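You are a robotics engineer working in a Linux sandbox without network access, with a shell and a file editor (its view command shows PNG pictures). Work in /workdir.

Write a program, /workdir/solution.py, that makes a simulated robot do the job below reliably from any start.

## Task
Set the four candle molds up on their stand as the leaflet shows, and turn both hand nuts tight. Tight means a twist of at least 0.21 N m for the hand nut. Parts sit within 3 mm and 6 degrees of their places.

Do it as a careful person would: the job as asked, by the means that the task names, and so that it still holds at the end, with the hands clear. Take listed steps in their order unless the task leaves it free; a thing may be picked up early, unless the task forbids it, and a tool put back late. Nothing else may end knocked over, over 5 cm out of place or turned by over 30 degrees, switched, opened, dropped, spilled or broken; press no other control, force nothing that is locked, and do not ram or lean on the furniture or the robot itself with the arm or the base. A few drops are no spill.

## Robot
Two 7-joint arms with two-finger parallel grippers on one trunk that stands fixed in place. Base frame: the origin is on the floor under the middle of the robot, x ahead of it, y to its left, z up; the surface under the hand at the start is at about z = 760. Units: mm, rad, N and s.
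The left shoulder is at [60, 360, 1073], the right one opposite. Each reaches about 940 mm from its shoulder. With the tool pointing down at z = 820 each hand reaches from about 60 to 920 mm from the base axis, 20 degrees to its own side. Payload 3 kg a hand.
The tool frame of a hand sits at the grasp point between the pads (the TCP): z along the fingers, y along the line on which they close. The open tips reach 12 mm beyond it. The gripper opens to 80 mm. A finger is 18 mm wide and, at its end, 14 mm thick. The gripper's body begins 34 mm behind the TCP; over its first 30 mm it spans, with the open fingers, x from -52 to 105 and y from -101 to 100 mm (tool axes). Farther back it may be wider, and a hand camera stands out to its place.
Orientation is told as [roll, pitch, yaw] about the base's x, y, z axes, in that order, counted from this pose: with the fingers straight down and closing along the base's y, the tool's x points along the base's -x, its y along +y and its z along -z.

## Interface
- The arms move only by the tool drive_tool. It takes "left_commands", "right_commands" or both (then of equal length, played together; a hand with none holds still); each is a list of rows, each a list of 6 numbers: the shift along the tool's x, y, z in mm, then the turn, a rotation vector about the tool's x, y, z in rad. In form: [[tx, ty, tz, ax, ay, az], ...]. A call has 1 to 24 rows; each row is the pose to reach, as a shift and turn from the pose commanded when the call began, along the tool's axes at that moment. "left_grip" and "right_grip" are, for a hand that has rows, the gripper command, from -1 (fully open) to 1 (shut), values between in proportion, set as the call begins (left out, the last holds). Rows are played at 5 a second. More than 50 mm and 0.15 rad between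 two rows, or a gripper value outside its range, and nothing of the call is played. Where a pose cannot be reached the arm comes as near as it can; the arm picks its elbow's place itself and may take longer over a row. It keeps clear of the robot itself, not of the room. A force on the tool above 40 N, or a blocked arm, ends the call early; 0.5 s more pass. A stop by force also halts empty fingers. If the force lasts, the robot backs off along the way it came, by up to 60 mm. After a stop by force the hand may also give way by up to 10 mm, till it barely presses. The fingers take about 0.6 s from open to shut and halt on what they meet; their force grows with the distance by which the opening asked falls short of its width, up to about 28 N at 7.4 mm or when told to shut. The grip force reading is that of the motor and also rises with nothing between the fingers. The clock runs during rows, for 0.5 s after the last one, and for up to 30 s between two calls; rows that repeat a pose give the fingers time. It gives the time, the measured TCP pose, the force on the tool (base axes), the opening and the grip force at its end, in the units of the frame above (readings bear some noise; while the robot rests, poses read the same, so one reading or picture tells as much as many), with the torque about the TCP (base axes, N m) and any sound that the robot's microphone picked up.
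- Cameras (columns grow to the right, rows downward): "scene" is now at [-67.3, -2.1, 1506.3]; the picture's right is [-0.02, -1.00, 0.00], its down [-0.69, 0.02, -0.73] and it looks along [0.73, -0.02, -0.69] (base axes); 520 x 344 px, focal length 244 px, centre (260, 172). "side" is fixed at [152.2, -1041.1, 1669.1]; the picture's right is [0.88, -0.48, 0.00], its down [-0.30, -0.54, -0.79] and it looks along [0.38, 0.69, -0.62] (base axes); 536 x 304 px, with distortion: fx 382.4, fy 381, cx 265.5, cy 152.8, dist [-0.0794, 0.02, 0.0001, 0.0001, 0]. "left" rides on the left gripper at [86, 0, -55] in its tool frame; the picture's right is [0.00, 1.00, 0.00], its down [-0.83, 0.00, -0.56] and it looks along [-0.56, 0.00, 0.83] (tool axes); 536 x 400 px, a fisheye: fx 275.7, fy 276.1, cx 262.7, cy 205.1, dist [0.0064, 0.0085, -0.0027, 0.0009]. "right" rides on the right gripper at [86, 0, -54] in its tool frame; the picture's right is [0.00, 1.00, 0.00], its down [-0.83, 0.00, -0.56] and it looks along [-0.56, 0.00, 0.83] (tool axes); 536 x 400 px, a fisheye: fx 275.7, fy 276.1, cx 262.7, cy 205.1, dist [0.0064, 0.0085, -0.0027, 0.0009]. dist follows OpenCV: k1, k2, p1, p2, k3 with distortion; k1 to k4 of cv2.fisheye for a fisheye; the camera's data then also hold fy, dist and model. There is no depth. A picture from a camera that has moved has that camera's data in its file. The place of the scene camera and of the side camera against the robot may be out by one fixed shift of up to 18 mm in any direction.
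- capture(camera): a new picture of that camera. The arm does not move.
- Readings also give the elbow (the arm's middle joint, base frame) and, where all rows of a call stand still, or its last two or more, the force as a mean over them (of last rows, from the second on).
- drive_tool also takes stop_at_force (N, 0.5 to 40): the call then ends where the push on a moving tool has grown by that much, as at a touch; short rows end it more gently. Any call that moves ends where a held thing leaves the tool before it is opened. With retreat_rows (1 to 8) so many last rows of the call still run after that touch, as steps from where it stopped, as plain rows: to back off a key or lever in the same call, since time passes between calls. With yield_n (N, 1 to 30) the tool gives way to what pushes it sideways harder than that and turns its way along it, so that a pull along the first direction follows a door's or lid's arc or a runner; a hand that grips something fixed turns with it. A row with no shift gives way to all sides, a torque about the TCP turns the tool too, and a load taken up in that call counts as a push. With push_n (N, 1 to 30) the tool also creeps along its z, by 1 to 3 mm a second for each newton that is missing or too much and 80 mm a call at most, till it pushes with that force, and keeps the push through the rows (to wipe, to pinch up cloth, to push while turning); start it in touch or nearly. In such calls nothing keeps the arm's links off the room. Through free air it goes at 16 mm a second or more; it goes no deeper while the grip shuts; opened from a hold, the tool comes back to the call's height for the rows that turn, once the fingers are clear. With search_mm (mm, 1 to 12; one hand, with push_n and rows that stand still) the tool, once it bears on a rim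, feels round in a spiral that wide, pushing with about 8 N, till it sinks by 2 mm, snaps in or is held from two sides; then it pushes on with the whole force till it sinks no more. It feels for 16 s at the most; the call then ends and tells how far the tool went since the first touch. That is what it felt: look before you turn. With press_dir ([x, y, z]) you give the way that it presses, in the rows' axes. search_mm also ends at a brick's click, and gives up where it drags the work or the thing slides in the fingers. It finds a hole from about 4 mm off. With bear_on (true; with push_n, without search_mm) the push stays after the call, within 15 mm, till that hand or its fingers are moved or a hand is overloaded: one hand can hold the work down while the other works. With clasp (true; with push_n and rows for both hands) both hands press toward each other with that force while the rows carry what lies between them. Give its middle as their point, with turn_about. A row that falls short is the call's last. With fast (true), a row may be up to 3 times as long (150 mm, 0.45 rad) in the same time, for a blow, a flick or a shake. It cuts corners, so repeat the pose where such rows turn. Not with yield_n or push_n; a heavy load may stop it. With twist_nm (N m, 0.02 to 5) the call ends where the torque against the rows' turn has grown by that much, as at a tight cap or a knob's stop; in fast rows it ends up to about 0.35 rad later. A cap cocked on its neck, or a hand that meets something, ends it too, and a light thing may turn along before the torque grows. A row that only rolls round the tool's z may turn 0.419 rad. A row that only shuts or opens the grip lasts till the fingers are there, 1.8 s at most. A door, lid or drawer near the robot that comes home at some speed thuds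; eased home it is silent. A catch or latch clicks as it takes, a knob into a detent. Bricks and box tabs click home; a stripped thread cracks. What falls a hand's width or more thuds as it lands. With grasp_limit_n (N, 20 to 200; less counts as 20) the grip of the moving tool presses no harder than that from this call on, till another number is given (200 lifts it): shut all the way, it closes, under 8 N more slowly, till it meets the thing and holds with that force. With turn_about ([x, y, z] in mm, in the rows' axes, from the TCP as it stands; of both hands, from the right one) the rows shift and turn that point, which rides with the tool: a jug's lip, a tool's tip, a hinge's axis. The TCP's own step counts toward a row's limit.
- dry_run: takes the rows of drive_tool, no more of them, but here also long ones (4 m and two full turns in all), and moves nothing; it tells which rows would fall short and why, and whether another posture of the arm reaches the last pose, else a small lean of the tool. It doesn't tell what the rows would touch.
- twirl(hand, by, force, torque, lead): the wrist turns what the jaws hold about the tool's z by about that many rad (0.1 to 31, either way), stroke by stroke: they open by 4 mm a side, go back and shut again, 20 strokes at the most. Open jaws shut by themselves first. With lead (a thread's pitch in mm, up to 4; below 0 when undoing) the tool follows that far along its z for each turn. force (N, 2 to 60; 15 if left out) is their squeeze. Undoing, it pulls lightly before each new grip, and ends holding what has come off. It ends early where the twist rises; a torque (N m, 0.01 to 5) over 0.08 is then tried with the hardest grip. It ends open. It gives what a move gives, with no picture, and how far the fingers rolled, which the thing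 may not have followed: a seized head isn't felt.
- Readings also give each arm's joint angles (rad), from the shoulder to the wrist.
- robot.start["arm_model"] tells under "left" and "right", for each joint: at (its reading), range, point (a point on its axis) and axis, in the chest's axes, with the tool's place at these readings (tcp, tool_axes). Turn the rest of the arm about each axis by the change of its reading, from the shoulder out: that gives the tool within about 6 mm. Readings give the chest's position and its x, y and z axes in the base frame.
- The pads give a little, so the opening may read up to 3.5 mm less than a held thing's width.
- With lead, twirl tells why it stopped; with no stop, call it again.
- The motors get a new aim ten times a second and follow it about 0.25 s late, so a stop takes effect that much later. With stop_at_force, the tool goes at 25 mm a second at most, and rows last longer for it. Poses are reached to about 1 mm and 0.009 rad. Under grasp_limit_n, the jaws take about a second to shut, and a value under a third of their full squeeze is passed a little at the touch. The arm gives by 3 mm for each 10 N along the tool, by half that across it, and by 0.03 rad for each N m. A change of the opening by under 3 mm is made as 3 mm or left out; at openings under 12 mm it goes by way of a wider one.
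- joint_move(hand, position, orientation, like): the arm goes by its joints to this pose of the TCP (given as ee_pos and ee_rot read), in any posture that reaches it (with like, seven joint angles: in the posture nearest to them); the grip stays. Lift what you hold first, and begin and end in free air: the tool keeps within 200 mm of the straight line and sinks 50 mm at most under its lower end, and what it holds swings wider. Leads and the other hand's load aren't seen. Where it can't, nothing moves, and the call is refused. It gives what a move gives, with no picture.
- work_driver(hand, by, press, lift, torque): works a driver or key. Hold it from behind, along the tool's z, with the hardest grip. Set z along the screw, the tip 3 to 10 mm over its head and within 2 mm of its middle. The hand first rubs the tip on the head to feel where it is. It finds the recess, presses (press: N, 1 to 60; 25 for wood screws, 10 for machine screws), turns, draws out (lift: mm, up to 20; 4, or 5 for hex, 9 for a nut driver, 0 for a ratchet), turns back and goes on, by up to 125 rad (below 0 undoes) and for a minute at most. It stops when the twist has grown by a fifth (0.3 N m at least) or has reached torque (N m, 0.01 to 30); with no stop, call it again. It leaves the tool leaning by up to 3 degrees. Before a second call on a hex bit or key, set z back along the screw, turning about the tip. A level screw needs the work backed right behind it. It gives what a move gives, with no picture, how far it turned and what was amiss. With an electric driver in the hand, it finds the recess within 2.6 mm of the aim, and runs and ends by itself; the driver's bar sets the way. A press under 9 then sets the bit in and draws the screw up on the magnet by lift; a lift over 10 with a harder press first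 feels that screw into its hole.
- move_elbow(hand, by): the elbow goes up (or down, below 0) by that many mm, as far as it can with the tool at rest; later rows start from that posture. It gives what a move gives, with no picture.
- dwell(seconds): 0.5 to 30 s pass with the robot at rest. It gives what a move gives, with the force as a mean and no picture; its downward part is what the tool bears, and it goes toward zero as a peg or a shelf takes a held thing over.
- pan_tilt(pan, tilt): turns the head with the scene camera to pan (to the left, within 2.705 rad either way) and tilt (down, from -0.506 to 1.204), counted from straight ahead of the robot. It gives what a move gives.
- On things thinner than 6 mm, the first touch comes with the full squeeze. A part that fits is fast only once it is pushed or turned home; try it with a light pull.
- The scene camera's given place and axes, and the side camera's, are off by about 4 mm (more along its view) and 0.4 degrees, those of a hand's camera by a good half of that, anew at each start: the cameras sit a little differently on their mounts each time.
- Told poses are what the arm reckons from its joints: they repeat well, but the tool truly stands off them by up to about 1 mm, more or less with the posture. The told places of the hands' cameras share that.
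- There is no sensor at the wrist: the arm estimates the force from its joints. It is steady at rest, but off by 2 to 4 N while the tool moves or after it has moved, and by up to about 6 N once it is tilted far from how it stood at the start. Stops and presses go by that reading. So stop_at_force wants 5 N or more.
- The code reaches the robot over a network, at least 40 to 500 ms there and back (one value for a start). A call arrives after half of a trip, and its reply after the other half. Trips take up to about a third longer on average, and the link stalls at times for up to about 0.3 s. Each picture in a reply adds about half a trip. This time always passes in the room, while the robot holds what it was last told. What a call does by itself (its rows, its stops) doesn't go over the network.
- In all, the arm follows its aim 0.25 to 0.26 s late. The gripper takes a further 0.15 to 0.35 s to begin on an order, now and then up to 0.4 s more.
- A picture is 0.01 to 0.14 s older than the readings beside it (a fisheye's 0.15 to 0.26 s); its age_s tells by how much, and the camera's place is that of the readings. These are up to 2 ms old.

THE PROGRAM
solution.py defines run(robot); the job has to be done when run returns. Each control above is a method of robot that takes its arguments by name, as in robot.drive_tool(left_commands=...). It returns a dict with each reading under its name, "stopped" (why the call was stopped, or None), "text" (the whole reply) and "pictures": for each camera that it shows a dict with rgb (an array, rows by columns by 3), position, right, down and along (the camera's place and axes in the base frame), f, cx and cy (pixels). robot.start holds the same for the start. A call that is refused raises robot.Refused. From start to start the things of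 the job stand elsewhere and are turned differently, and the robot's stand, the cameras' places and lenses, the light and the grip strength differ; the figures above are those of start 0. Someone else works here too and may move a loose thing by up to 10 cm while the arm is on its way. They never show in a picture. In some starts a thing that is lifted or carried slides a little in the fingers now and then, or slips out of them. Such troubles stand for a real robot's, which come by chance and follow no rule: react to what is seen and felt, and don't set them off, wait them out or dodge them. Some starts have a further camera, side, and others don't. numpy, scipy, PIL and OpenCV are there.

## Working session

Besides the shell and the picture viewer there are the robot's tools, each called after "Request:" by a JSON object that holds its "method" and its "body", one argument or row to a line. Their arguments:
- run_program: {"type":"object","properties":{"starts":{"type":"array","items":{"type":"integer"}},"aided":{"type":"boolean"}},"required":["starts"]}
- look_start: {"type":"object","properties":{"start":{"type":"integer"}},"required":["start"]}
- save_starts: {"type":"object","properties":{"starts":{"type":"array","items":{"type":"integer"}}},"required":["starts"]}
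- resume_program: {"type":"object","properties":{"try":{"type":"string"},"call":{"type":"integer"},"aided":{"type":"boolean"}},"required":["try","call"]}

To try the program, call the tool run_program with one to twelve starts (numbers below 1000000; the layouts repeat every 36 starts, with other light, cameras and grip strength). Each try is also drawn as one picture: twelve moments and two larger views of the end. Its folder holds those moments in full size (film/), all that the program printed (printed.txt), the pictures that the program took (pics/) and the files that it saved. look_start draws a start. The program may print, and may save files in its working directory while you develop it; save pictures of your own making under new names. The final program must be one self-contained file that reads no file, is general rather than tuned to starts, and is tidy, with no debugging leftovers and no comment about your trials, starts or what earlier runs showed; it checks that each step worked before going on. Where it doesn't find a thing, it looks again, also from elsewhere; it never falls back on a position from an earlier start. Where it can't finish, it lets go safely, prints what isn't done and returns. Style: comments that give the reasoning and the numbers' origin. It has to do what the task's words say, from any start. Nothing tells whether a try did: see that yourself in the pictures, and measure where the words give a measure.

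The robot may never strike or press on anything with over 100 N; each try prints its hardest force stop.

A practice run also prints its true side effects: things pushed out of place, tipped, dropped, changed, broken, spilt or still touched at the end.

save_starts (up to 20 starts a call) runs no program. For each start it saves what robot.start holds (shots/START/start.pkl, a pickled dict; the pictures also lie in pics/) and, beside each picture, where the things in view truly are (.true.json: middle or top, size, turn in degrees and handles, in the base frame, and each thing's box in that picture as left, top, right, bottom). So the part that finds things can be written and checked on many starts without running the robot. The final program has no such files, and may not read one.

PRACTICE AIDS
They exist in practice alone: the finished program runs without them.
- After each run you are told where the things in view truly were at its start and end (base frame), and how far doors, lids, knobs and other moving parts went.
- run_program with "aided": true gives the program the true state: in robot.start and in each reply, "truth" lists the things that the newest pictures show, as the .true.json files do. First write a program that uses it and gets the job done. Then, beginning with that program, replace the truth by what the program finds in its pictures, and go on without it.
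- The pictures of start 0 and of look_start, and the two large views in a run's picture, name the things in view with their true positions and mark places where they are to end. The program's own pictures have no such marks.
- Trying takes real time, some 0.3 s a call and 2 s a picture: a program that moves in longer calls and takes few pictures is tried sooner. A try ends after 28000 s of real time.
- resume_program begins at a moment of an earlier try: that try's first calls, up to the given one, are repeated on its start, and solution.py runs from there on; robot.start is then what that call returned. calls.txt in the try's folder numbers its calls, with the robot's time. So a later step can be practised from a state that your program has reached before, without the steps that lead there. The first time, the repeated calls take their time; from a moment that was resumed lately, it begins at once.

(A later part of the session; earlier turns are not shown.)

View /workdir/v/a.png

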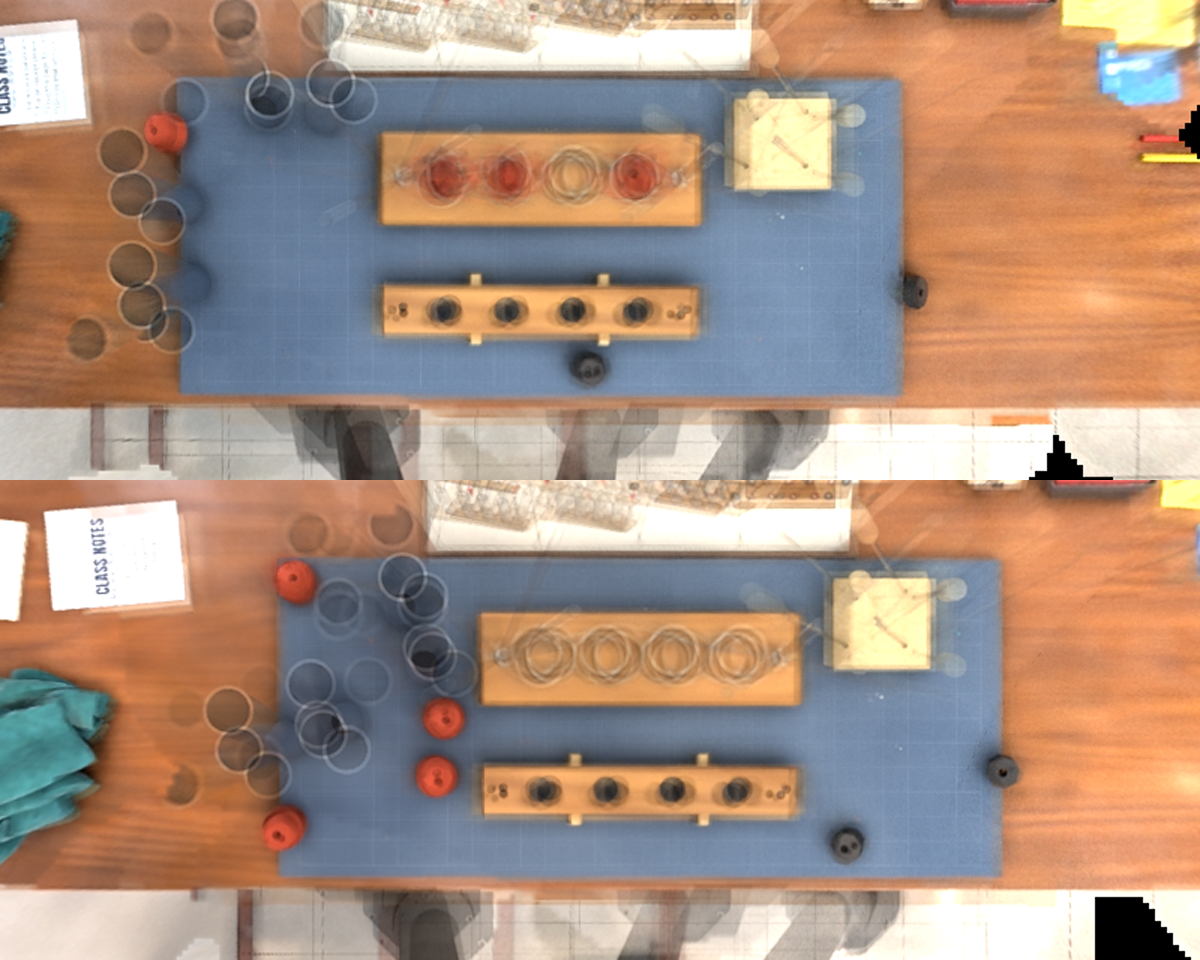

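```bash
cd /workdir && wc -l src/*.py && cat src/a_geom.py src/b_fit.py
```

```text
  171 src/a_geom.py
  278 src/b_fit.py
  143 src/c_hand.py
  107 src/d_find.py
  132 src/e_plan.py
  182 src/f_scene.py
  517 src/g_job.py
 1530 total
import copy

import cv2
import numpy as np
from scipy import ndimage
from scipy.spatial import cKDTree
from scipy.spatial.transform import Rotation

# ---------------------------------------------------------------------------
# Sizes of the kit in mm, measured in close pictures of the hand cameras.
# Every part has its origin at the middle of its foot; long parts lie along y.
# ---------------------------------------------------------------------------
DESK_Z = 760.0              # as the task gives it; the board's fit refines it
BOARD = (165.0, 365.0, 12.0)
BLOCK, BLOCK_AT = (43.0, 47.5, 28.0), (95.0, -242.5, 12.0)    # the pins' block, fixed on it
BLOCK_HOLES = [(x, y, 4.0) for x in (-25, 25) for y in (-27.5, 27.5)]    # their floors
BASE = (45.0, 160.0, 18.0)  # the stand's base: half width, half length, height
BASE_FEET = 5.0
RING_Y = (96.0, 32.0, -32.0, -96.0)
RING_IN, RING_OUT, RING_TOP = 20.6, 24.0, 26.2
STUD_Y = (140.0, -140.0)
STUD_SHOULDER, STUD_TOP = 110.0, 138.0
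FOOT_R, FLANGE_R, FLANGE_FOOT, FLANGE_H = 19.1, 20.0, 2.2, 14.0
SPIGOT_R, SPIGOT_H, PLUG_TOP_R, PLUG_H = 15.2, 22.0, 13.7, 25.0
FUNNEL_R = 4.2
TUBE_R, BORE_R, TUBE_H = 18.0, 15.5, 80.0
ROD_R, KNOB_R, KNOB_FOOT, PIN_H = 1.8, 6.5, 106.0, 122.0
BAR = (24.0, 158.0, 10.0)
POUR_R, STUD_HOLE_R = 12.0, 4.3
NUT_FLAT, NUT_H, NUT_HOLE_R, BOSS_R, BOSS_H = 15.0, 17.0, 4.1, 8.0, 5.2

X, Y, Z = np.eye(3)


def unit(v):
    return v / (np.linalg.norm(v, axis=-1, keepdims=True) + 1e-12)


def turn(vector):
    return Rotation.from_rotvec(vector).as_matrix()


def rot_z(degrees):
    return turn(np.radians(degrees) * Z)


def turn_of(matrix):
    return Rotation.from_matrix(matrix).as_rotvec()


def wrap(degrees, period=360.0):
    return (degrees + period / 2) % period - period / 2


class Frame:
    """A place and its axes (the columns of R)."""

    def __init__(self, p=(0, 0, 0), R=None):
        self.p = np.array(p, float)
        self.R = np.eye(3) if R is None else np.array(R, float)

    def __matmul__(self, other):
        return Frame(self.out(other.p), self.R @ other.R)

    def inv(self):
        return Frame(-self.p @ self.R, self.R.T)

    def out(self, points):
        return np.asarray(points, float) @ self.R.T + self.p

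    def into(self, points):
        return (np.asarray(points, float) - self.p) @ self.R

    def moved(self, shift=(0, 0, 0), spin=(0, 0, 0)):
        return Frame(self.p + shift, turn(np.array(spin, float)) @ self.R)

    @property
    def yaw(self):
        return np.degrees(np.arctan2(-self.R[0, 1], self.R[1, 1]))

    @property
    def tilt(self):
        return np.degrees(np.arccos(np.clip(self.R[2, 2], -1, 1)))


class Solid:
    """A box, or a cylinder along z, by its middle and half sizes."""

    def __init__(self, middle, half, rounded=False):
        self.middle, self.half = np.array(middle, float), np.array(half, float)
        self.rounded = rounded

    def distance(self, points):
        q = np.abs(points - self.middle)
        if self.rounded:
            q = np.stack([np.hypot(q[..., 0], q[..., 1]), q[..., 2]], -1) - self.half[1:]
        else:
            q = q - self.half
        return np.sqrt((np.maximum(q, 0) ** 2).sum(-1)) + np.minimum(q.max(-1), 0)

    def hides(self, points, eye, grow):
        """Which points have this solid, grown by so many mm, between them and the eye."""
        o, d, half = points - self.middle, eye - points + 1e-9, self.half + grow
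        a, b = (-half - o) / d, (half - o) / d
        near, far = np.minimum(a, b).max(-1), np.maximum(a, b).min(-1)
        if self.rounded:
            dd = (d[:, :2] ** 2).sum(-1)
            mid = -(o[:, :2] * d[:, :2]).sum(-1) / dd
            room = mid ** 2 - ((o[:, :2] ** 2).sum(-1) - half[0] ** 2) / dd
            root = np.sqrt(np.maximum(room, 0))
            near = np.maximum(near, mid - root)
            far = np.where(room > 0, np.minimum(far, mid + root), -1)
        return np.maximum(near, 0) < np.minimum(far, 1)

    def skin(self, step):
        """Points on the surface, about a step apart."""
        axes = [np.linspace(-h, h, int(np.ceil(2 * h / step)) + 1) for h in self.half]
        if self.rounded:
            r = self.half[0]
            a = np.linspace(0, 2 * np.pi, max(6, int(2 * np.pi * r / step)), endpoint=False)
            rim = np.stack([np.cos(a), np.sin(a), 0 * a], -1) * r
            points = [rim + z * Z for z in axes[2]] + [rim[::2] / 2 + self.half[2] * Z]
            return np.vstack(points) + self.middle
        grid = np.stack(np.meshgrid(*axes), -1).reshape(-1, 3)
        return grid[(np.abs(grid) > self.half - 1e-6).any(-1)] + self.middle


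def box(x0, x1, y0, y1, z0, z1):
    low, high = np.array([x0, y0, z0], float), np.array([x1, y1, z1], float)
    return Solid((low + high) / 2, np.abs(high - low) / 2)


def slab(size):
    return box(-size[0], size[0], -size[1], size[1], 0, size[2])


def cylinder(r, z0, z1, y=0.0):
    return Solid((0, y, (z0 + z1) / 2), (r, r, abs(z1 - z0) / 2), True)


SOLIDS = {
    "stand": [slab(BASE)]
    + [cylinder(5, BASE[2], STUD_SHOULDER, y) for y in STUD_Y]
    + [cylinder(4, STUD_SHOULDER, STUD_TOP, y) for y in STUD_Y]
    + [cylinder(RING_OUT, BASE[2], RING_TOP, y) for y in RING_Y],
    "plug": [cylinder(FLANGE_R, FLANGE_FOOT, FLANGE_H), cylinder(FOOT_R, 0, FLANGE_FOOT),
             cylinder(SPIGOT_R, FLANGE_H, SPIGOT_H), cylinder(PLUG_TOP_R, SPIGOT_H, PLUG_H)],
    "tube": [cylinder(TUBE_R, 0, TUBE_H)],
    "pin": [cylinder(ROD_R, 0, KNOB_FOOT), cylinder(KNOB_R, KNOB_FOOT, PIN_H)],
    "bar": [slab(BAR)],
    "nut": [cylinder(BOSS_R, 0, BOSS_H), cylinder(NUT_FLAT, BOSS_H, NUT_H)],
    "block": [slab(BLOCK)],
    "board": [slab(BOARD)] + [box(-104, -36, y - 5, y + 5, 0, 24) for y in (-65, 65)],  # bar rests
}
HEIGHT = {"stand": BASE[2], "plug": PLUG_H, "tube": TUBE_H, "pin": PIN_H, "bar": BAR[2],
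          "nut": NUT_H, "block": BLOCK[2], "board": BOARD[2]}


def hand_solids(gap):
    """The hand in its tool frame, as the other hand's camera shows it."""
    g = gap / 2
    solids = [box(-22, 22, -103, 103, -60, -34), box(-29, 29, -103, 103, -100, -60),
              box(-52, -29, -16, 16, -83, -47),      # the box opposite the camera
              box(74, 108, -13, 13, -82, -47),       # the camera
              box(29, 80, -6, 6, -96, -66),          # its bracket
              cylinder(46, -270, -100), box(-33, 33, -92, 92, -152, -100)]
    for s in (-1, 1):                                # a finger slants out behind its pad
        solids += [box(-9, 9, s * g, s * (g + 14.5), -5, 12),
                   box(-10, 10, s * (g + 6), s * (g + 20), -13, -5),
                   box(-10.5, 10.5, s * (g + 2), s * (g + 26), -34, -13)]
    return solids


# ---------------------------------------------------------------------------
# Pictures, and fitting a part's outline to them
# ---------------------------------------------------------------------------
class View:
    """A picture of a hand's fisheye camera, with the hand's pose when it was taken."""

    def __init__(self, picture, tool, gap, mount):
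        self.rgb = picture["rgb"].astype(np.float32)
        u, _, v = np.linalg.svd(np.array([picture["right"], picture["down"], picture["along"]]).T)
        self.told = Frame(picture["position"], u @ v)
        self.eye = self.told @ mount
        self.tool, self.gap = tool, gap
        self.f = np.array([picture["f"], picture.get("fy", picture["f"])])
        self.c = np.array([picture["cx"], picture["cy"]])
        self.k = np.array(picture.get("dist", [0, 0, 0, 0]), float)

    def bend(self, angle):
        t = angle * angle
        return 1 + t * (self.k[0] + t * (self.k[1] + t * (self.k[2] + t * self.k[3])))

    def project(self, points):
        q = self.eye.into(points)
        r = np.hypot(q[..., 0], q[..., 1]) + 1e-9
        angle = np.arctan2(r, q[..., 2])
        return q[..., :2] * (angle * self.bend(angle) / r)[..., None] * self.f + self.c

    def sample(self, pixels):
        pixels = pixels.astype(np.float32)
        return cv2.remap(self.rgb, pixels[..., 0], pixels[..., 1], cv2.INTER_CUBIC)

    def shows(self, points, margin=6):
        """Which points lie in the picture and not behind the hand itself."""
        points = np.atleast_2d(points)
        pixels = self.project(points)
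        seen = ((pixels > margin) & (pixels < np.array(self.rgb.shape[1::-1]) - margin)).all(-1)
        seen &= np.linalg.norm((pixels - self.c) / self.f, axis=-1) < 1.06   # black corners
        q, eye = self.tool.into(points), self.tool.into(self.eye.p)
        hand = hand_solids(self.gap)
        for solid in hand[:1] + hand[7:]:
            seen &= ~solid.hides(q, eye, 1.0)
        return seen


# Colour mixes that are high on the part's side of an edge; either of a pair may answer.
# They are linear in R, G, B, so blur does not shift the edge, and a colour cast keeps their signs.
RED = np.array([1.0, -1.8, 0.0] * 2)               # a plug against anything else
WOOD = np.array([1.0, 0.0, -1.0] * 2)              # wood against the blue board
METAL = np.array([0.0, 0.0, 1.0] * 2)              # a ring's top against wood
LIGHT = np.array([0.4, 0.4, 0.2] * 2)
PALE = np.array([0.0, 0.0, 1.0, 0.7, 0.0, 0.0])    # brighter than the board or than the desk
ANY = np.zeros(6)                                  # any change of colour


def circle(r, z, mix, y=0.0, n=40):
    """Edge points as rows of place, direction, outward side and colour mix."""
    a = np.arange(n) * 2 * np.pi / n
    out = np.stack([np.cos(a), np.sin(a), 0 * a], -1)
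    return np.hstack([out * r + [0, y, z], np.cross(Z, out), out, np.tile(mix, (n, 1))])


def line(a, b, out, mix, step):
    n = max(2, int(np.linalg.norm(b - a) / step))
    t = (np.arange(n)[:, None] + 1) / (n + 1)
    return np.hstack([a + t * (b - a), np.tile(np.r_[unit(b - a), out, mix], (n, 1))])


def limbs(eye, r, z0, z1, mix, step, y=0.0):
    """The two lines along which a cylinder meets its background."""
    heading = np.arctan2(eye[1] - y, eye[0])
    half = np.arccos(min(1.0, r / (np.hypot(eye[0], eye[1] - y) + 1e-9)))
    sides = [np.array([np.cos(a), np.sin(a), 0]) for a in (heading - half, heading + half)]
    rows = np.vstack([line(s * r + [0, y, z0], s * r + [0, y, z1], s, mix, step) for s in sides])
    return rows if half > 0.2 else rows[:0]


def skyline(rim, eye, up):
    """Of the rim of a top (up 1) or a foot (up -1), the part with just one face in view."""
    ray = eye - rim[:, :3]
    rim = rim[((ray * rim[:, 6:9]).sum(-1) > 0) != (ray[:, 2] * up > 0)]
    rim[:, 8] = up
    return rim


def drum(eye, r, z0, z1, mix, n):
    return np.vstack([skyline(circle(r, z0, mix, n=n), eye, -1), limbs(eye, r, z0, z1, mix, 2.0),
                      skyline(circle(r, z1, mix, n=n), eye, 1)])


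def prism(eye, corners, z0, z1, mix, step):
    ends = np.roll(corners, -1, 0)
    outs = unit(np.cross(ends - corners, Z))
    faces = ((eye - corners) * outs).sum(-1) > 0
    rows = []
    for i, (a, b) in enumerate(zip(corners, ends)):
        rows += [skyline(line(a + z * Z, b + z * Z, outs[i], mix, step), eye, up)
                 for z, up in ((z0, -1), (z1, 1))]
        if faces[i] != faces[i - 1]:
            rows.append(line(a + z0 * Z, a + z1 * Z, outs[i] + outs[i - 1], mix, step))
    return np.vstack(rows)


def rectangle(size):
    return np.array([[1, 1, 0], [-1, 1, 0], [-1, -1, 0], [1, -1, 0]]) * np.array(size)


def outline(kind, eye):
    """The edges that a part shows to an eye, in the part's own frame."""
    rims, marks, inside = [], [], []     # against the background, on the part, in its bore
    above, below = bool(eye[2] > HEIGHT[kind]), bool(eye[2] < 0)
    if kind == "board":
        rims = [prism(eye, rectangle(BOARD), 0, BOARD[2], -WOOD, 15.0)]
    elif kind == "block":
        rims = [prism(eye, rectangle(BLOCK), 0, BLOCK[2], WOOD, 4.0)]
    elif kind == "stand":
        rims = [prism(eye, rectangle(BASE), BASE_FEET, BASE[2], WOOD, 6.0)]
        for y in RING_Y:
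            marks += [circle(RING_OUT, RING_TOP, METAL, y), circle(RING_IN, RING_TOP, -METAL, y)]
    elif kind == "plug":
        rims = [skyline(circle(FOOT_R, 0, RED, n=60), eye, -1),
                drum(eye, FLANGE_R, FLANGE_FOOT, FLANGE_H, RED, 60),
                drum(eye, SPIGOT_R, FLANGE_H, SPIGOT_H, RED, 40),
                skyline(circle(PLUG_TOP_R, PLUG_H, RED), eye, 1)]
        marks = above * [circle(FUNNEL_R, PLUG_H, -LIGHT, n=24)]
    elif kind == "tube":
        end, far, up = (TUBE_H, 0, -1) if eye[2] > TUBE_H / 2 else (0, TUBE_H, 1)
        rims = [limbs(eye, TUBE_R, 0, TUBE_H, ANY, 5.0), skyline(circle(TUBE_R, far, ANY), eye, up)]
        if abs(unit(eye - end * Z)[2]) > 0.25 and (above or below):
            marks = [circle(TUBE_R, end, PALE), circle(BORE_R, end, -LIGHT)]
            bore = circle(BORE_R, far, ANY)
            mouth = bore[:, :3] + (eye - bore[:, :3]) * (end - far) / (eye[2] - far)
            inside = [bore[np.hypot(mouth[:, 0], mouth[:, 1]) < BORE_R - 1.5]]
        else:
            rims.append(skyline(circle(TUBE_R, end, ANY), eye, -up))
    elif kind == "pin":
        rims = [drum(eye, KNOB_R, KNOB_FOOT, PIN_H, ANY, 24),
                limbs(eye, ROD_R, 0, KNOB_FOOT, ANY, 4.0)]
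    elif kind == "bar":
        rims = [prism(eye, rectangle(BAR), 0, BAR[2], WOOD, 6.0)]
        marks = [circle(POUR_R, BAR[2], -LIGHT, y, 30) for y in RING_Y]
        marks += [circle(STUD_HOLE_R, BAR[2], -LIGHT, y, 14) for y in STUD_Y]
    else:
        a = np.radians(22.5 + 45 * np.arange(8))
        corners = np.stack([np.cos(a), np.sin(a), 0 * a], -1) * NUT_FLAT / np.cos(np.pi / 8)
        rims = [prism(eye, corners, BOSS_H, NUT_H, -PALE, 1.8)]
        marks = [drum(eye, BOSS_R, 0, BOSS_H, WOOD, 24)]
        marks += above * [circle(NUT_HOLE_R, NUT_H, -LIGHT, n=20)]
        marks += below * [circle(NUT_HOLE_R, 0, -LIGHT, n=20)]
    rims = np.vstack(rims)
    if kind == "plug":       # red on red shows nothing
        for solid in SOLIDS[kind]:
            rims = rims[~solid.hides(eye + 2 * (rims[:, :3] - eye), eye, -0.3)]
    edges = np.vstack([rims] + marks)
    for solid in SOLIDS[kind]:
        edges = edges[~solid.hides(edges[:, :3], eye, -0.4)]
    return np.vstack([edges] + inside)


def visible_edges(view, kind, frame, others):
    """A part's edge points in the base frame, less those that something hides."""
    edges = outline(kind, frame.into(view.eye.p))
    edges = np.hstack([frame.out(edges[:, :3]), edges[:, 3:6] @ frame.R.T,
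                       edges[:, 6:9] @ frame.R.T, edges[:, 9:]])
    edges = edges[view.shows(edges[:, :3])]
    # Starting 3 mm toward the eye keeps what a part stands on from hiding it.
    points = edges[:, :3] + 3 * unit(view.eye.p - edges[:, :3])
    seen = np.ones(len(edges), bool)
    for other_kind, other in others:
        q, eye = other.into(points), other.into(view.eye.p)
        for solid in SOLIDS[other_kind]:
            seen &= ~solid.hides(q, eye, 0.7)
    return edges[seen]


def match_edges(view, edges, window):
    """Looks across each edge for the real one.

    Gives its offset in pixels, how sure that is (0 to 1), and the pixels that the
    edge moves per mm of each base axis.
    """
    points = edges[:, :3]
    pixels = view.project(points)
    slope = np.stack([view.project(points + 0.1 * a) - pixels for a in (X, Y, Z)], -1) * 10
    along = unit(np.einsum("nij,nj->ni", slope, edges[:, 3:6]))
    across = along[:, ::-1] * [1, -1]
    across *= np.sign(np.einsum("ni,nij,nj->n", across, slope, edges[:, 6:9]) + 1e-9)[:, None]
    steps = np.arange(-window - 2, window + 2.01, 0.5)
    strip = sum(view.sample(pixels[:, None] + steps[:, None] * across[:, None] + t * along[:, None])
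                for t in (-1, 0, 1)) / 3
    fall = -2 * ndimage.gaussian_filter1d(strip, 1.4, axis=1, order=1, mode="nearest")
    mix = edges[:, 9:].reshape(-1, 2, 3)
    strength = np.where(mix.any((1, 2))[:, None], np.einsum("nsc,nmc->nsm", fall, mix).max(-1),
                        np.linalg.norm(fall, axis=-1) * 0.6)
    peak = (strength >= np.roll(strength, 1, 1)) & (strength >= np.roll(strength, -1, 1))
    nearness = np.exp(-(steps / window) ** 2) * (np.abs(steps) <= window)
    i = np.clip(np.argmax(strength * peak * nearness, 1), 1, len(steps) - 2)
    n = np.arange(len(i))
    before, top, after = strength[n, i - 1], strength[n, i], strength[n, i + 1]
    offset = steps[i] + 0.25 * np.clip((before - after) / (before - 2 * top + after - 1e-9), -1, 1)
    sure = np.clip((top - 1.5) / 4, 0, 1) * peak[n, i]     # grain makes about 1.5 levels a pixel
    return offset, sure, np.einsum("ni,nij->nj", across, slope)


class Fit:
    """A fitted pose; score is the share of the visible outline that was found on its place."""

    def __init__(self, frame, score, count, mount=None):
        self.frame, self.score, self.count, self.mount = frame, score, count, mount
        self.merit = count * (score - 0.5)     # points found, less points missed

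    def refutes(self, least):
        """A thing that is all but hidden shows neither that it is there nor that it is gone."""
        return self.count > 20 and self.score < least


def freedom(shift, spin=(0, 0, 0), axes=np.eye(3)):
    """How far a fit may move a part: mm along and degrees about the given axes."""
    return np.block([[axes * np.array(shift), np.zeros((3, 3))],
                     [np.zeros((3, 3)), axes * np.radians(spin)]])


def fit(views, kind, frame, free, others=(), windows=(7, 4, 2.5, 2), pivot=None, mount=None):
    """Moves a part's model till its outline lies on the edges in the pictures.

    With a mount given, the camera's seat on the hand is fitted too. Each picture
    may then also be off a little by itself, since the arm's pose is only reckoned.
    """
    pivot = Z * (HEIGHT[kind] / 2 if pivot is None else pivot)
    calibrating = mount is not None
    seat = freedom((3, 3, 3), (0.4, 0.4, 0.4))
    jitter = freedom((0.2, 0.2, 0.2), (0.04, 0.04, 0.04))
    size = 6 + calibrating * 6 * (1 + len(views))
    total, score, count = np.zeros(size), 0.0, 0
    start, views = frame, [copy.copy(v) for v in views]
    for window in windows:
        rows, offsets, sures = [], [], []
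        for i, view in enumerate(views):
            edges = visible_edges(view, kind, frame, others)
            if len(edges) == 0:
                continue
            offset, sure, gain = match_edges(view, edges, window)
            row = np.zeros((len(edges), size))
            row[:, :6] = np.hstack([gain, np.cross(edges[:, :3] - frame.out(pivot), gain)]) @ free
            if calibrating:
                lever = np.cross(edges[:, :3] - view.eye.p, gain)
                camera = -np.hstack([gain @ view.eye.R, lever @ view.eye.R])
                row[:, 6:12], row[:, 12 + 6 * i:18 + 6 * i] = camera @ seat, camera @ jitter
            rows.append(row), offsets.append(offset), sures.append(sure)
        if not rows:
            return Fit(start, 0.0, 0, mount)
        rows, offset, sure = np.vstack(rows), np.hstack(offsets), np.hstack(sures)
        step = np.zeros(size)
        for scale in np.geomspace(window, max(0.5, window / 4), 5):
            weight = sure / (1 + ((offset - rows @ step) / scale) ** 2) ** 2
            step = np.linalg.solve(rows.T @ (rows * weight[:, None]) + np.eye(size),
                                   rows.T @ (offset * weight) - total)
        total += step
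        change = free @ total[:6]
        frame = start.moved(spin=change[3:])
        frame.p = start.out(pivot) + change[:3] - frame.R @ pivot
        score = float(np.mean((np.abs(offset - rows @ step) < 1.2) & (sure > 0.15)))
        count = len(offset)
        if calibrating:
            change = seat @ total[6:12]
            fitted = mount @ Frame(change[:3], turn(change[3:]))
            for i, view in enumerate(views):
                own = jitter @ total[12 + 6 * i:18 + 6 * i]
                view.eye = view.told @ fitted @ Frame(own[:3], turn(own[3:]))
    return Fit(frame, score, count, fitted if calibrating else None)


def rod_contrast(view, frame):
    """How well both sides of a pin's rod lie on edges. It mirrors the room, so one may mislead."""
    rows = limbs(frame.into(view.eye.p), ROD_R, 10, KNOB_FOOT, ANY, 2.0)
    inner, outer = view.sample(view.project(frame.out(
        [rows[:, :3] + d * rows[:, 6:9] for d in (-0.6, 0.6)])))
    return np.sqrt(np.linalg.norm(inner - outer, axis=-1)).reshape(2, -1).min(0).sum()
```

```bash
cd /workdir && cat src/c_hand.py src/d_find.py
```

```text
# ---------------------------------------------------------------------------
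# The arms
# ---------------------------------------------------------------------------
DOWN = np.diag([-1.0, 1.0, -1.0])   # the tool's axes with the fingers straight down
UPPER_ARM, FOREARM = 326.6, 392.8   # from the arm's model in robot.start
STRETCH = UPPER_ARM + FOREARM - 6   # the most that is asked from shoulder to wrist
ROW_MM, ROW_RAD = 40.0, 0.13        # a little under what a row may take


class Trouble(Exception):
    """A step did not work; the text says what was seen or felt."""


def tool_axes(yaw, lean=0.0):
    """A lean below 0 tips the hand about its closing line so that the camera rides high."""
    return rot_z(yaw) @ turn(-np.radians(lean) * Y) @ DOWN


def swing_to(a, b):
    """The shortest turn that takes direction a to direction b."""
    axis = np.cross(a, b)
    return unit(axis) * np.arctan2(np.linalg.norm(axis), a @ b)


class Hand:
    """One arm. Rows count from the commanded pose, which no reading gives: aim tracks it."""

    def __init__(self, robot, side):
        self.robot, self.side = robot, side
        self.sign = 1 if side == "left" else -1
        self.shoulder = np.array(robot.start["chest position"]) + [60, 360 * self.sign, 0]
        self.mount, self.bias, self.sightings = Frame(), np.zeros(3), []
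        self.shunned = []     # poses that the arm did not get to, or not away from
        self.fence = None     # the y beyond which the parked other hand is in the way
        self.read(robot.start)
        self.aim = self.pose

    def read(self, reply):
        angles = Rotation.from_euler("xyz", reply[self.side + "_ee_rot"])
        self.reading = Frame(reply[self.side + "_ee_pos"], angles.as_matrix() @ DOWN)
        self.pose = self.reading.moved(self.bias)
        self.gap = reply[self.side + "_finger_gap"]
        self.stopped, self.said = reply["stopped"], reply["text"]

    def wrist(self, p, z):
        """The wrist's middle: 207 mm behind the TCP and 88 mm across, toward the shoulder."""
        back = p - 207 * z
        to_shoulder = self.shoulder - back
        return back + 88 * unit(to_shoulder - z * (to_shoulder * z).sum(-1, keepdims=True))

    def slack(self, p, z):
        """How many mm of reach are left at this TCP with the fingers along z."""
        return STRETCH - np.linalg.norm(self.wrist(p, z) - self.shoulder, axis=-1)

    def within(self, frame, spare):
        """The pose, drawn toward the shoulder if it leaves less reach than that."""
        short = max(0.0, spare - self.slack(frame.p, frame.R[:, 2]))
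        return frame.moved(short * unit((self.shoulder - frame.p) * [1, 1, 0]))

    def roll(self, p, R):
        """Degrees from the middle of the last joint's range, with the elbow on top."""
        line = self.wrist(p, R[..., 2]) - self.shoulder
        span = np.linalg.norm(line, axis=-1, keepdims=True)
        along, up = line / span, unit(Z - line * line[..., 2:] / span ** 2)
        ahead = (span ** 2 + FOREARM ** 2 - UPPER_ARM ** 2) / (2 * span)
        forearm = ahead * along - np.sqrt(np.maximum(FOREARM ** 2 - ahead ** 2, 0)) * up
        x, y = ((forearm * R[..., i]).sum(-1) for i in (0, 1))
        return wrap(np.degrees(np.arctan2(-y, -x)) + 45 * self.sign)

    def split(self, frame):
        """A pose's yaw, counted so that the last joint stays in range, and its lean."""
        lean = swing_to(-Z, frame.R[:, 2])
        yaw = Frame(R=turn(-lean) @ frame.R @ DOWN).yaw
        about = self.roll(frame.p, frame.R) - self.roll(frame.p, DOWN)
        return about + wrap(yaw - about), lean @ rot_z(yaw)

    def route(self, start, goal, step):
        """Poses from start to goal. Yaw and lean change apart, so a held part stays upright."""
        (yaw0, lean0), (yaw1, lean1) = self.split(start), self.split(goal)
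        spare = min(0.0, *(self.slack(f.p, f.R[:, 2]) for f in (start, goal)))
        count = max(1, int(np.ceil(np.linalg.norm(goal.p - start.p) / step)))
        while True:
            poses = []
            for t in np.arange(count + 1) / count:
                R = rot_z(yaw0 + t * (yaw1 - yaw0)) @ turn(lean0 + t * (lean1 - lean0)) @ DOWN
                poses.append(self.within(Frame(start.p + t * (goal.p - start.p), R), spare - 3))
            if all(np.linalg.norm(b.p - a.p) < step + 5
                   and np.linalg.norm(turn_of(a.R.T @ b.R)) < ROW_RAD
                   for a, b in zip(poses, poses[1:])):
                return poses[1:]
            count += 1

    def play(self, poses, **options):
        for i in range(0, len(poses), 24):
            steps = [self.aim.inv() @ pose for pose in poses[i:i + 24]]
            rows = [np.r_[s.p, turn_of(s.R)].tolist() for s in steps]
            self.read(self.robot.drive_tool(**{self.side + "_commands": rows}, **options))
            if self.stopped:
                self.aim = self.pose
                return
            self.aim = self.aim @ steps[-1]

    def move(self, *goals, step=ROW_MM):
        """Goes through free air. The arm lags 0.25 s, so it rests two rows at each corner."""
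        poses, start = [], self.aim
        for goal in goals:
            poses += self.route(start, goal, step) + [goal] * 2
            start = goal
        self.play(poses)
        if self.stopped or np.linalg.norm(self.pose.p - start.p) > 8:
            self.aim = self.pose
            self.shunned += [start, self.pose] * (self.gap > 5)   # unless a lost load stopped it
            raise Trouble(f"the {self.side} arm did not get to its goal: {self.stopped}")

    def feel(self, *goals, force):
        """Goes slowly through the goals; tells whether a touch of that force ended it."""
        legs = zip((self.aim,) + goals, goals)
        poses = [pose for a, b in legs for pose in self.route(a, b, 4.5)]
        self.play(poses + poses[-1:] * 2, stop_at_force=force)
        if not self.stopped and np.linalg.norm(self.pose.p - self.aim.p) > 3:
            self.play([self.pose] * 2)      # held up with no stop: do not stay pressing
            return True
        return bool(self.stopped)

    def grip(self, gap):
        self.play([self.aim] * 3, **{self.side + "_grip": float(np.clip(1 - gap / 40, -1, 1))})

    def look(self):
        """A picture. The camera's told place is steadier than the TCP's, so it sets the aim.

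        The two readings differ by the camera's seat and by a fixed shift of up to 1 mm.
        """
        picture = self.robot.capture(camera=self.side)["pictures"][self.side]
        view = View(picture, self.pose, self.gap, self.mount)
        self.sightings.append((self.reading, view.told))
        rows = [np.hstack([tcp.R, np.eye(3)]) for tcp, _ in self.sightings] + [0.3 * np.eye(6)[3:]]
        shifts = [eye.p - tcp.p for tcp, eye in self.sightings] + [np.zeros(3)]
        seat, self.bias = np.split(np.linalg.lstsq(np.vstack(rows), np.hstack(shifts))[0], 2)
        axes = Rotation.from_matrix([tcp.R.T @ eye.R for tcp, eye in self.sightings]).mean()
        self.aim = self.pose = view.tool = view.told @ Frame(seat, axes.as_matrix()).inv()
        return view


# ---------------------------------------------------------------------------
# Finding things anywhere on the desk
# ---------------------------------------------------------------------------
CELL = 1.5     # mm; the search covers the desk as far as the arms reach
GRID = np.stack(np.meshgrid(np.arange(500, 980, CELL), np.arange(-720, 480, CELL), 0.0,
                            indexing="ij"), -1)[:, :, 0]

# How a thing stands out from above: the height over the board at which it does, the mix of
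# log colours, its shape (half width, half length, corner radius, and the width of the rim that
# counts) and the turns worth trying.
SIGNS = {
    "board": (0, (-1, 0, 1), (BOARD[0], BOARD[1], 0, 40), range(-12, 13, 3)),
    "stand": (BASE[2], (1, 0, -1), (BASE[0], BASE[1], 0, 20), range(-48, 49, 3)),
    "bar": (18, (1, 0, -1), (BAR[0], BAR[1], 0, 12), range(-90, 90, 3)),
    "plug": (13, (1, -1, 0), (19, 19, 19, 19), [0]),
    "nut": (9, (-0.5, 0, -0.5), (14, 14, 14, 14), [0]),
    "tube": (TUBE_H, (0.3, 0.4, 0.3), (TUBE_R, TUBE_R, TUBE_R, 2.5), [0]),
    "lying tube": (16, (0, 0.5, 0.5), (12, 39, 0, 12), range(-90, 90, 15)),
    "pin": (6, (0.5, 1, -0.7), (KNOB_R, KNOB_R, KNOB_R, KNOB_R), [0]),    # a fallen one's knob
}


def stencil(shape, yaw):
    """Weights that take a shape's mean, less the mean of what lies close round it."""
    wide, long, corner, rim = shape
    band = 2.5 if rim < 4 else 5.0 if wide < 20 else 12.0
    n = int((np.hypot(wide, long) + 2 * band) / CELL)
    xy = np.mgrid[-n:n + 1, -n:n + 1].transpose(1, 2, 0) * CELL @ rot_z(yaw)[:2, :2]
    q = np.abs(xy) - [wide - corner, long - corner]
    d = np.linalg.norm(np.maximum(q, 0), axis=-1) + np.minimum(q.max(-1), 0) - corner
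    inside, around = (d <= 0) & (d >= -rim), (d > band / 2) & (d < band * 1.5)
    if rim < 4:      # a tube's bore is darker than its rim too
        around |= (d < -rim - 1) & (d > -rim - 5)
    return (inside / inside.sum() - around / around.sum()).astype(np.float32)


def spots(views, sign, floor, count, allowed=True):
    """The likeliest places of a thing, best first, as frames on the board's level."""
    height, mix, shape, yaws = SIGNS[sign]
    points = GRID + (floor + height) * Z
    total, weights = 0.0, 0.0
    for view in views:
        coarse = points[2::4, 2::4]
        seen = view.shows(coarse.reshape(-1, 3)).reshape(coarse.shape[:2])
        near = (200 / np.linalg.norm(coarse - view.eye.p, axis=-1)) ** 3
        weight = cv2.resize(seen * near, points.shape[1::-1])
        total += weight * (np.log(np.maximum(view.sample(view.project(points)), 0) + 12) @ mix)
        weights += weight
    # The views agree only on what really lies at this height; the rest is smeared.
    seen = (weights > 0.03).astype(np.float32)
    picture = (total / (weights + 1e-6)).astype(np.float32) * seen
    best, best_yaw = np.full(seen.shape, -9.0), np.zeros(seen.shape)
    for yaw in yaws:
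        weight, answer = stencil(shape, yaw), 0.0
        for side in (1, -1):
            part = np.maximum(side * weight, 0)
            cover = cv2.filter2D(seen, -1, part, borderType=cv2.BORDER_CONSTANT)
            mean = cv2.filter2D(picture, -1, part, borderType=cv2.BORDER_CONSTANT) / (cover + 1e-3)
            answer += np.where(cover > 0.6, side * mean, -9)
        best_yaw[answer > best] = yaw
        best = np.maximum(best, answer)
    found, best = [], np.where(allowed, best, -9)
    while len(found) < count and best.max() > 0.08:
        i = np.unravel_index(np.argmax(best), best.shape)
        found.append(Frame(GRID[i] + floor * Z, rot_z(best_yaw[i])))
        best[np.linalg.norm(GRID - GRID[i], axis=-1) < max(20, shape[0] * 1.3)] = -9
    return found


def nearest_views(views, point, count=3):
    views = [v for v in views if v.shows(point, 15)[0]]
    return sorted(views, key=lambda v: np.linalg.norm(v.eye.p - point))[:count]


def resting_poses(sign, spot, tipped):
    """The poses in which a thing seen at this spot may lie: upright, or any other."""
    if sign == "lying tube":
        R = spot.R @ turn(np.pi / 2 * X)
        return [Frame(spot.p + 12 * Z - R[:, 2] * TUBE_H / 2, R)] * tipped
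    if sign == "pin":
        axes = [rot_z(h) @ turn(np.radians(88) * Y) for h in range(0, 360, 10)]
        return [Frame(spot.p + 3 * Z - R[:, 2] * (PIN_H - 8), R) for R in axes] * tipped
    spins = [rot_z(a) for a in ((0, 22.5) if sign == "nut" else (0,))]
    if not tipped:
        lift = {"board": -BOARD[2], "bar": 12}.get(sign, 0)
        return [Frame(spot.p + lift * Z, spot.R @ R) for R in spins]
    if sign not in ("plug", "nut"):
        return []
    # Leaning on the board's edge, on the side, on two rims, or upside down.
    axes = [rot_z(h) @ turn(np.radians(t) * Y) for t in (42, 90, 125) for h in range(0, 360, 45)]
    axes = [R @ spin for R in axes + [turn(np.pi * Y)] for spin in spins]
    return [Frame(spot.p + 9 * Z - R[:, 2] * HEIGHT[sign] / 2, R) for R in axes]


def best_pose(views, kind, starts, others):
    """Fits from every start, and once more from the best few."""
    def refit(frame, windows):
        spin = {"nut": 15, "stand": 3, "bar": 3, "board": 3}.get(kind, 0)
        if frame.tilt > 1:
            free = freedom((5, 5, 5), (15, 15, spin), frame.R)
        else:
            free = freedom((6, 6, 4), (0, 0, spin))
        return fit(views, kind, frame, free, others, windows, PIN_H - 8 if kind == "pin" else None)
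    fits = sorted((refit(s, (9, 5, 2.5)) for s in starts), key=lambda f: -f.score)[:4]
    return max((refit(f.frame, (5, 3, 2, 2)) for f in fits), key=lambda f: f.merit, default=None)
```

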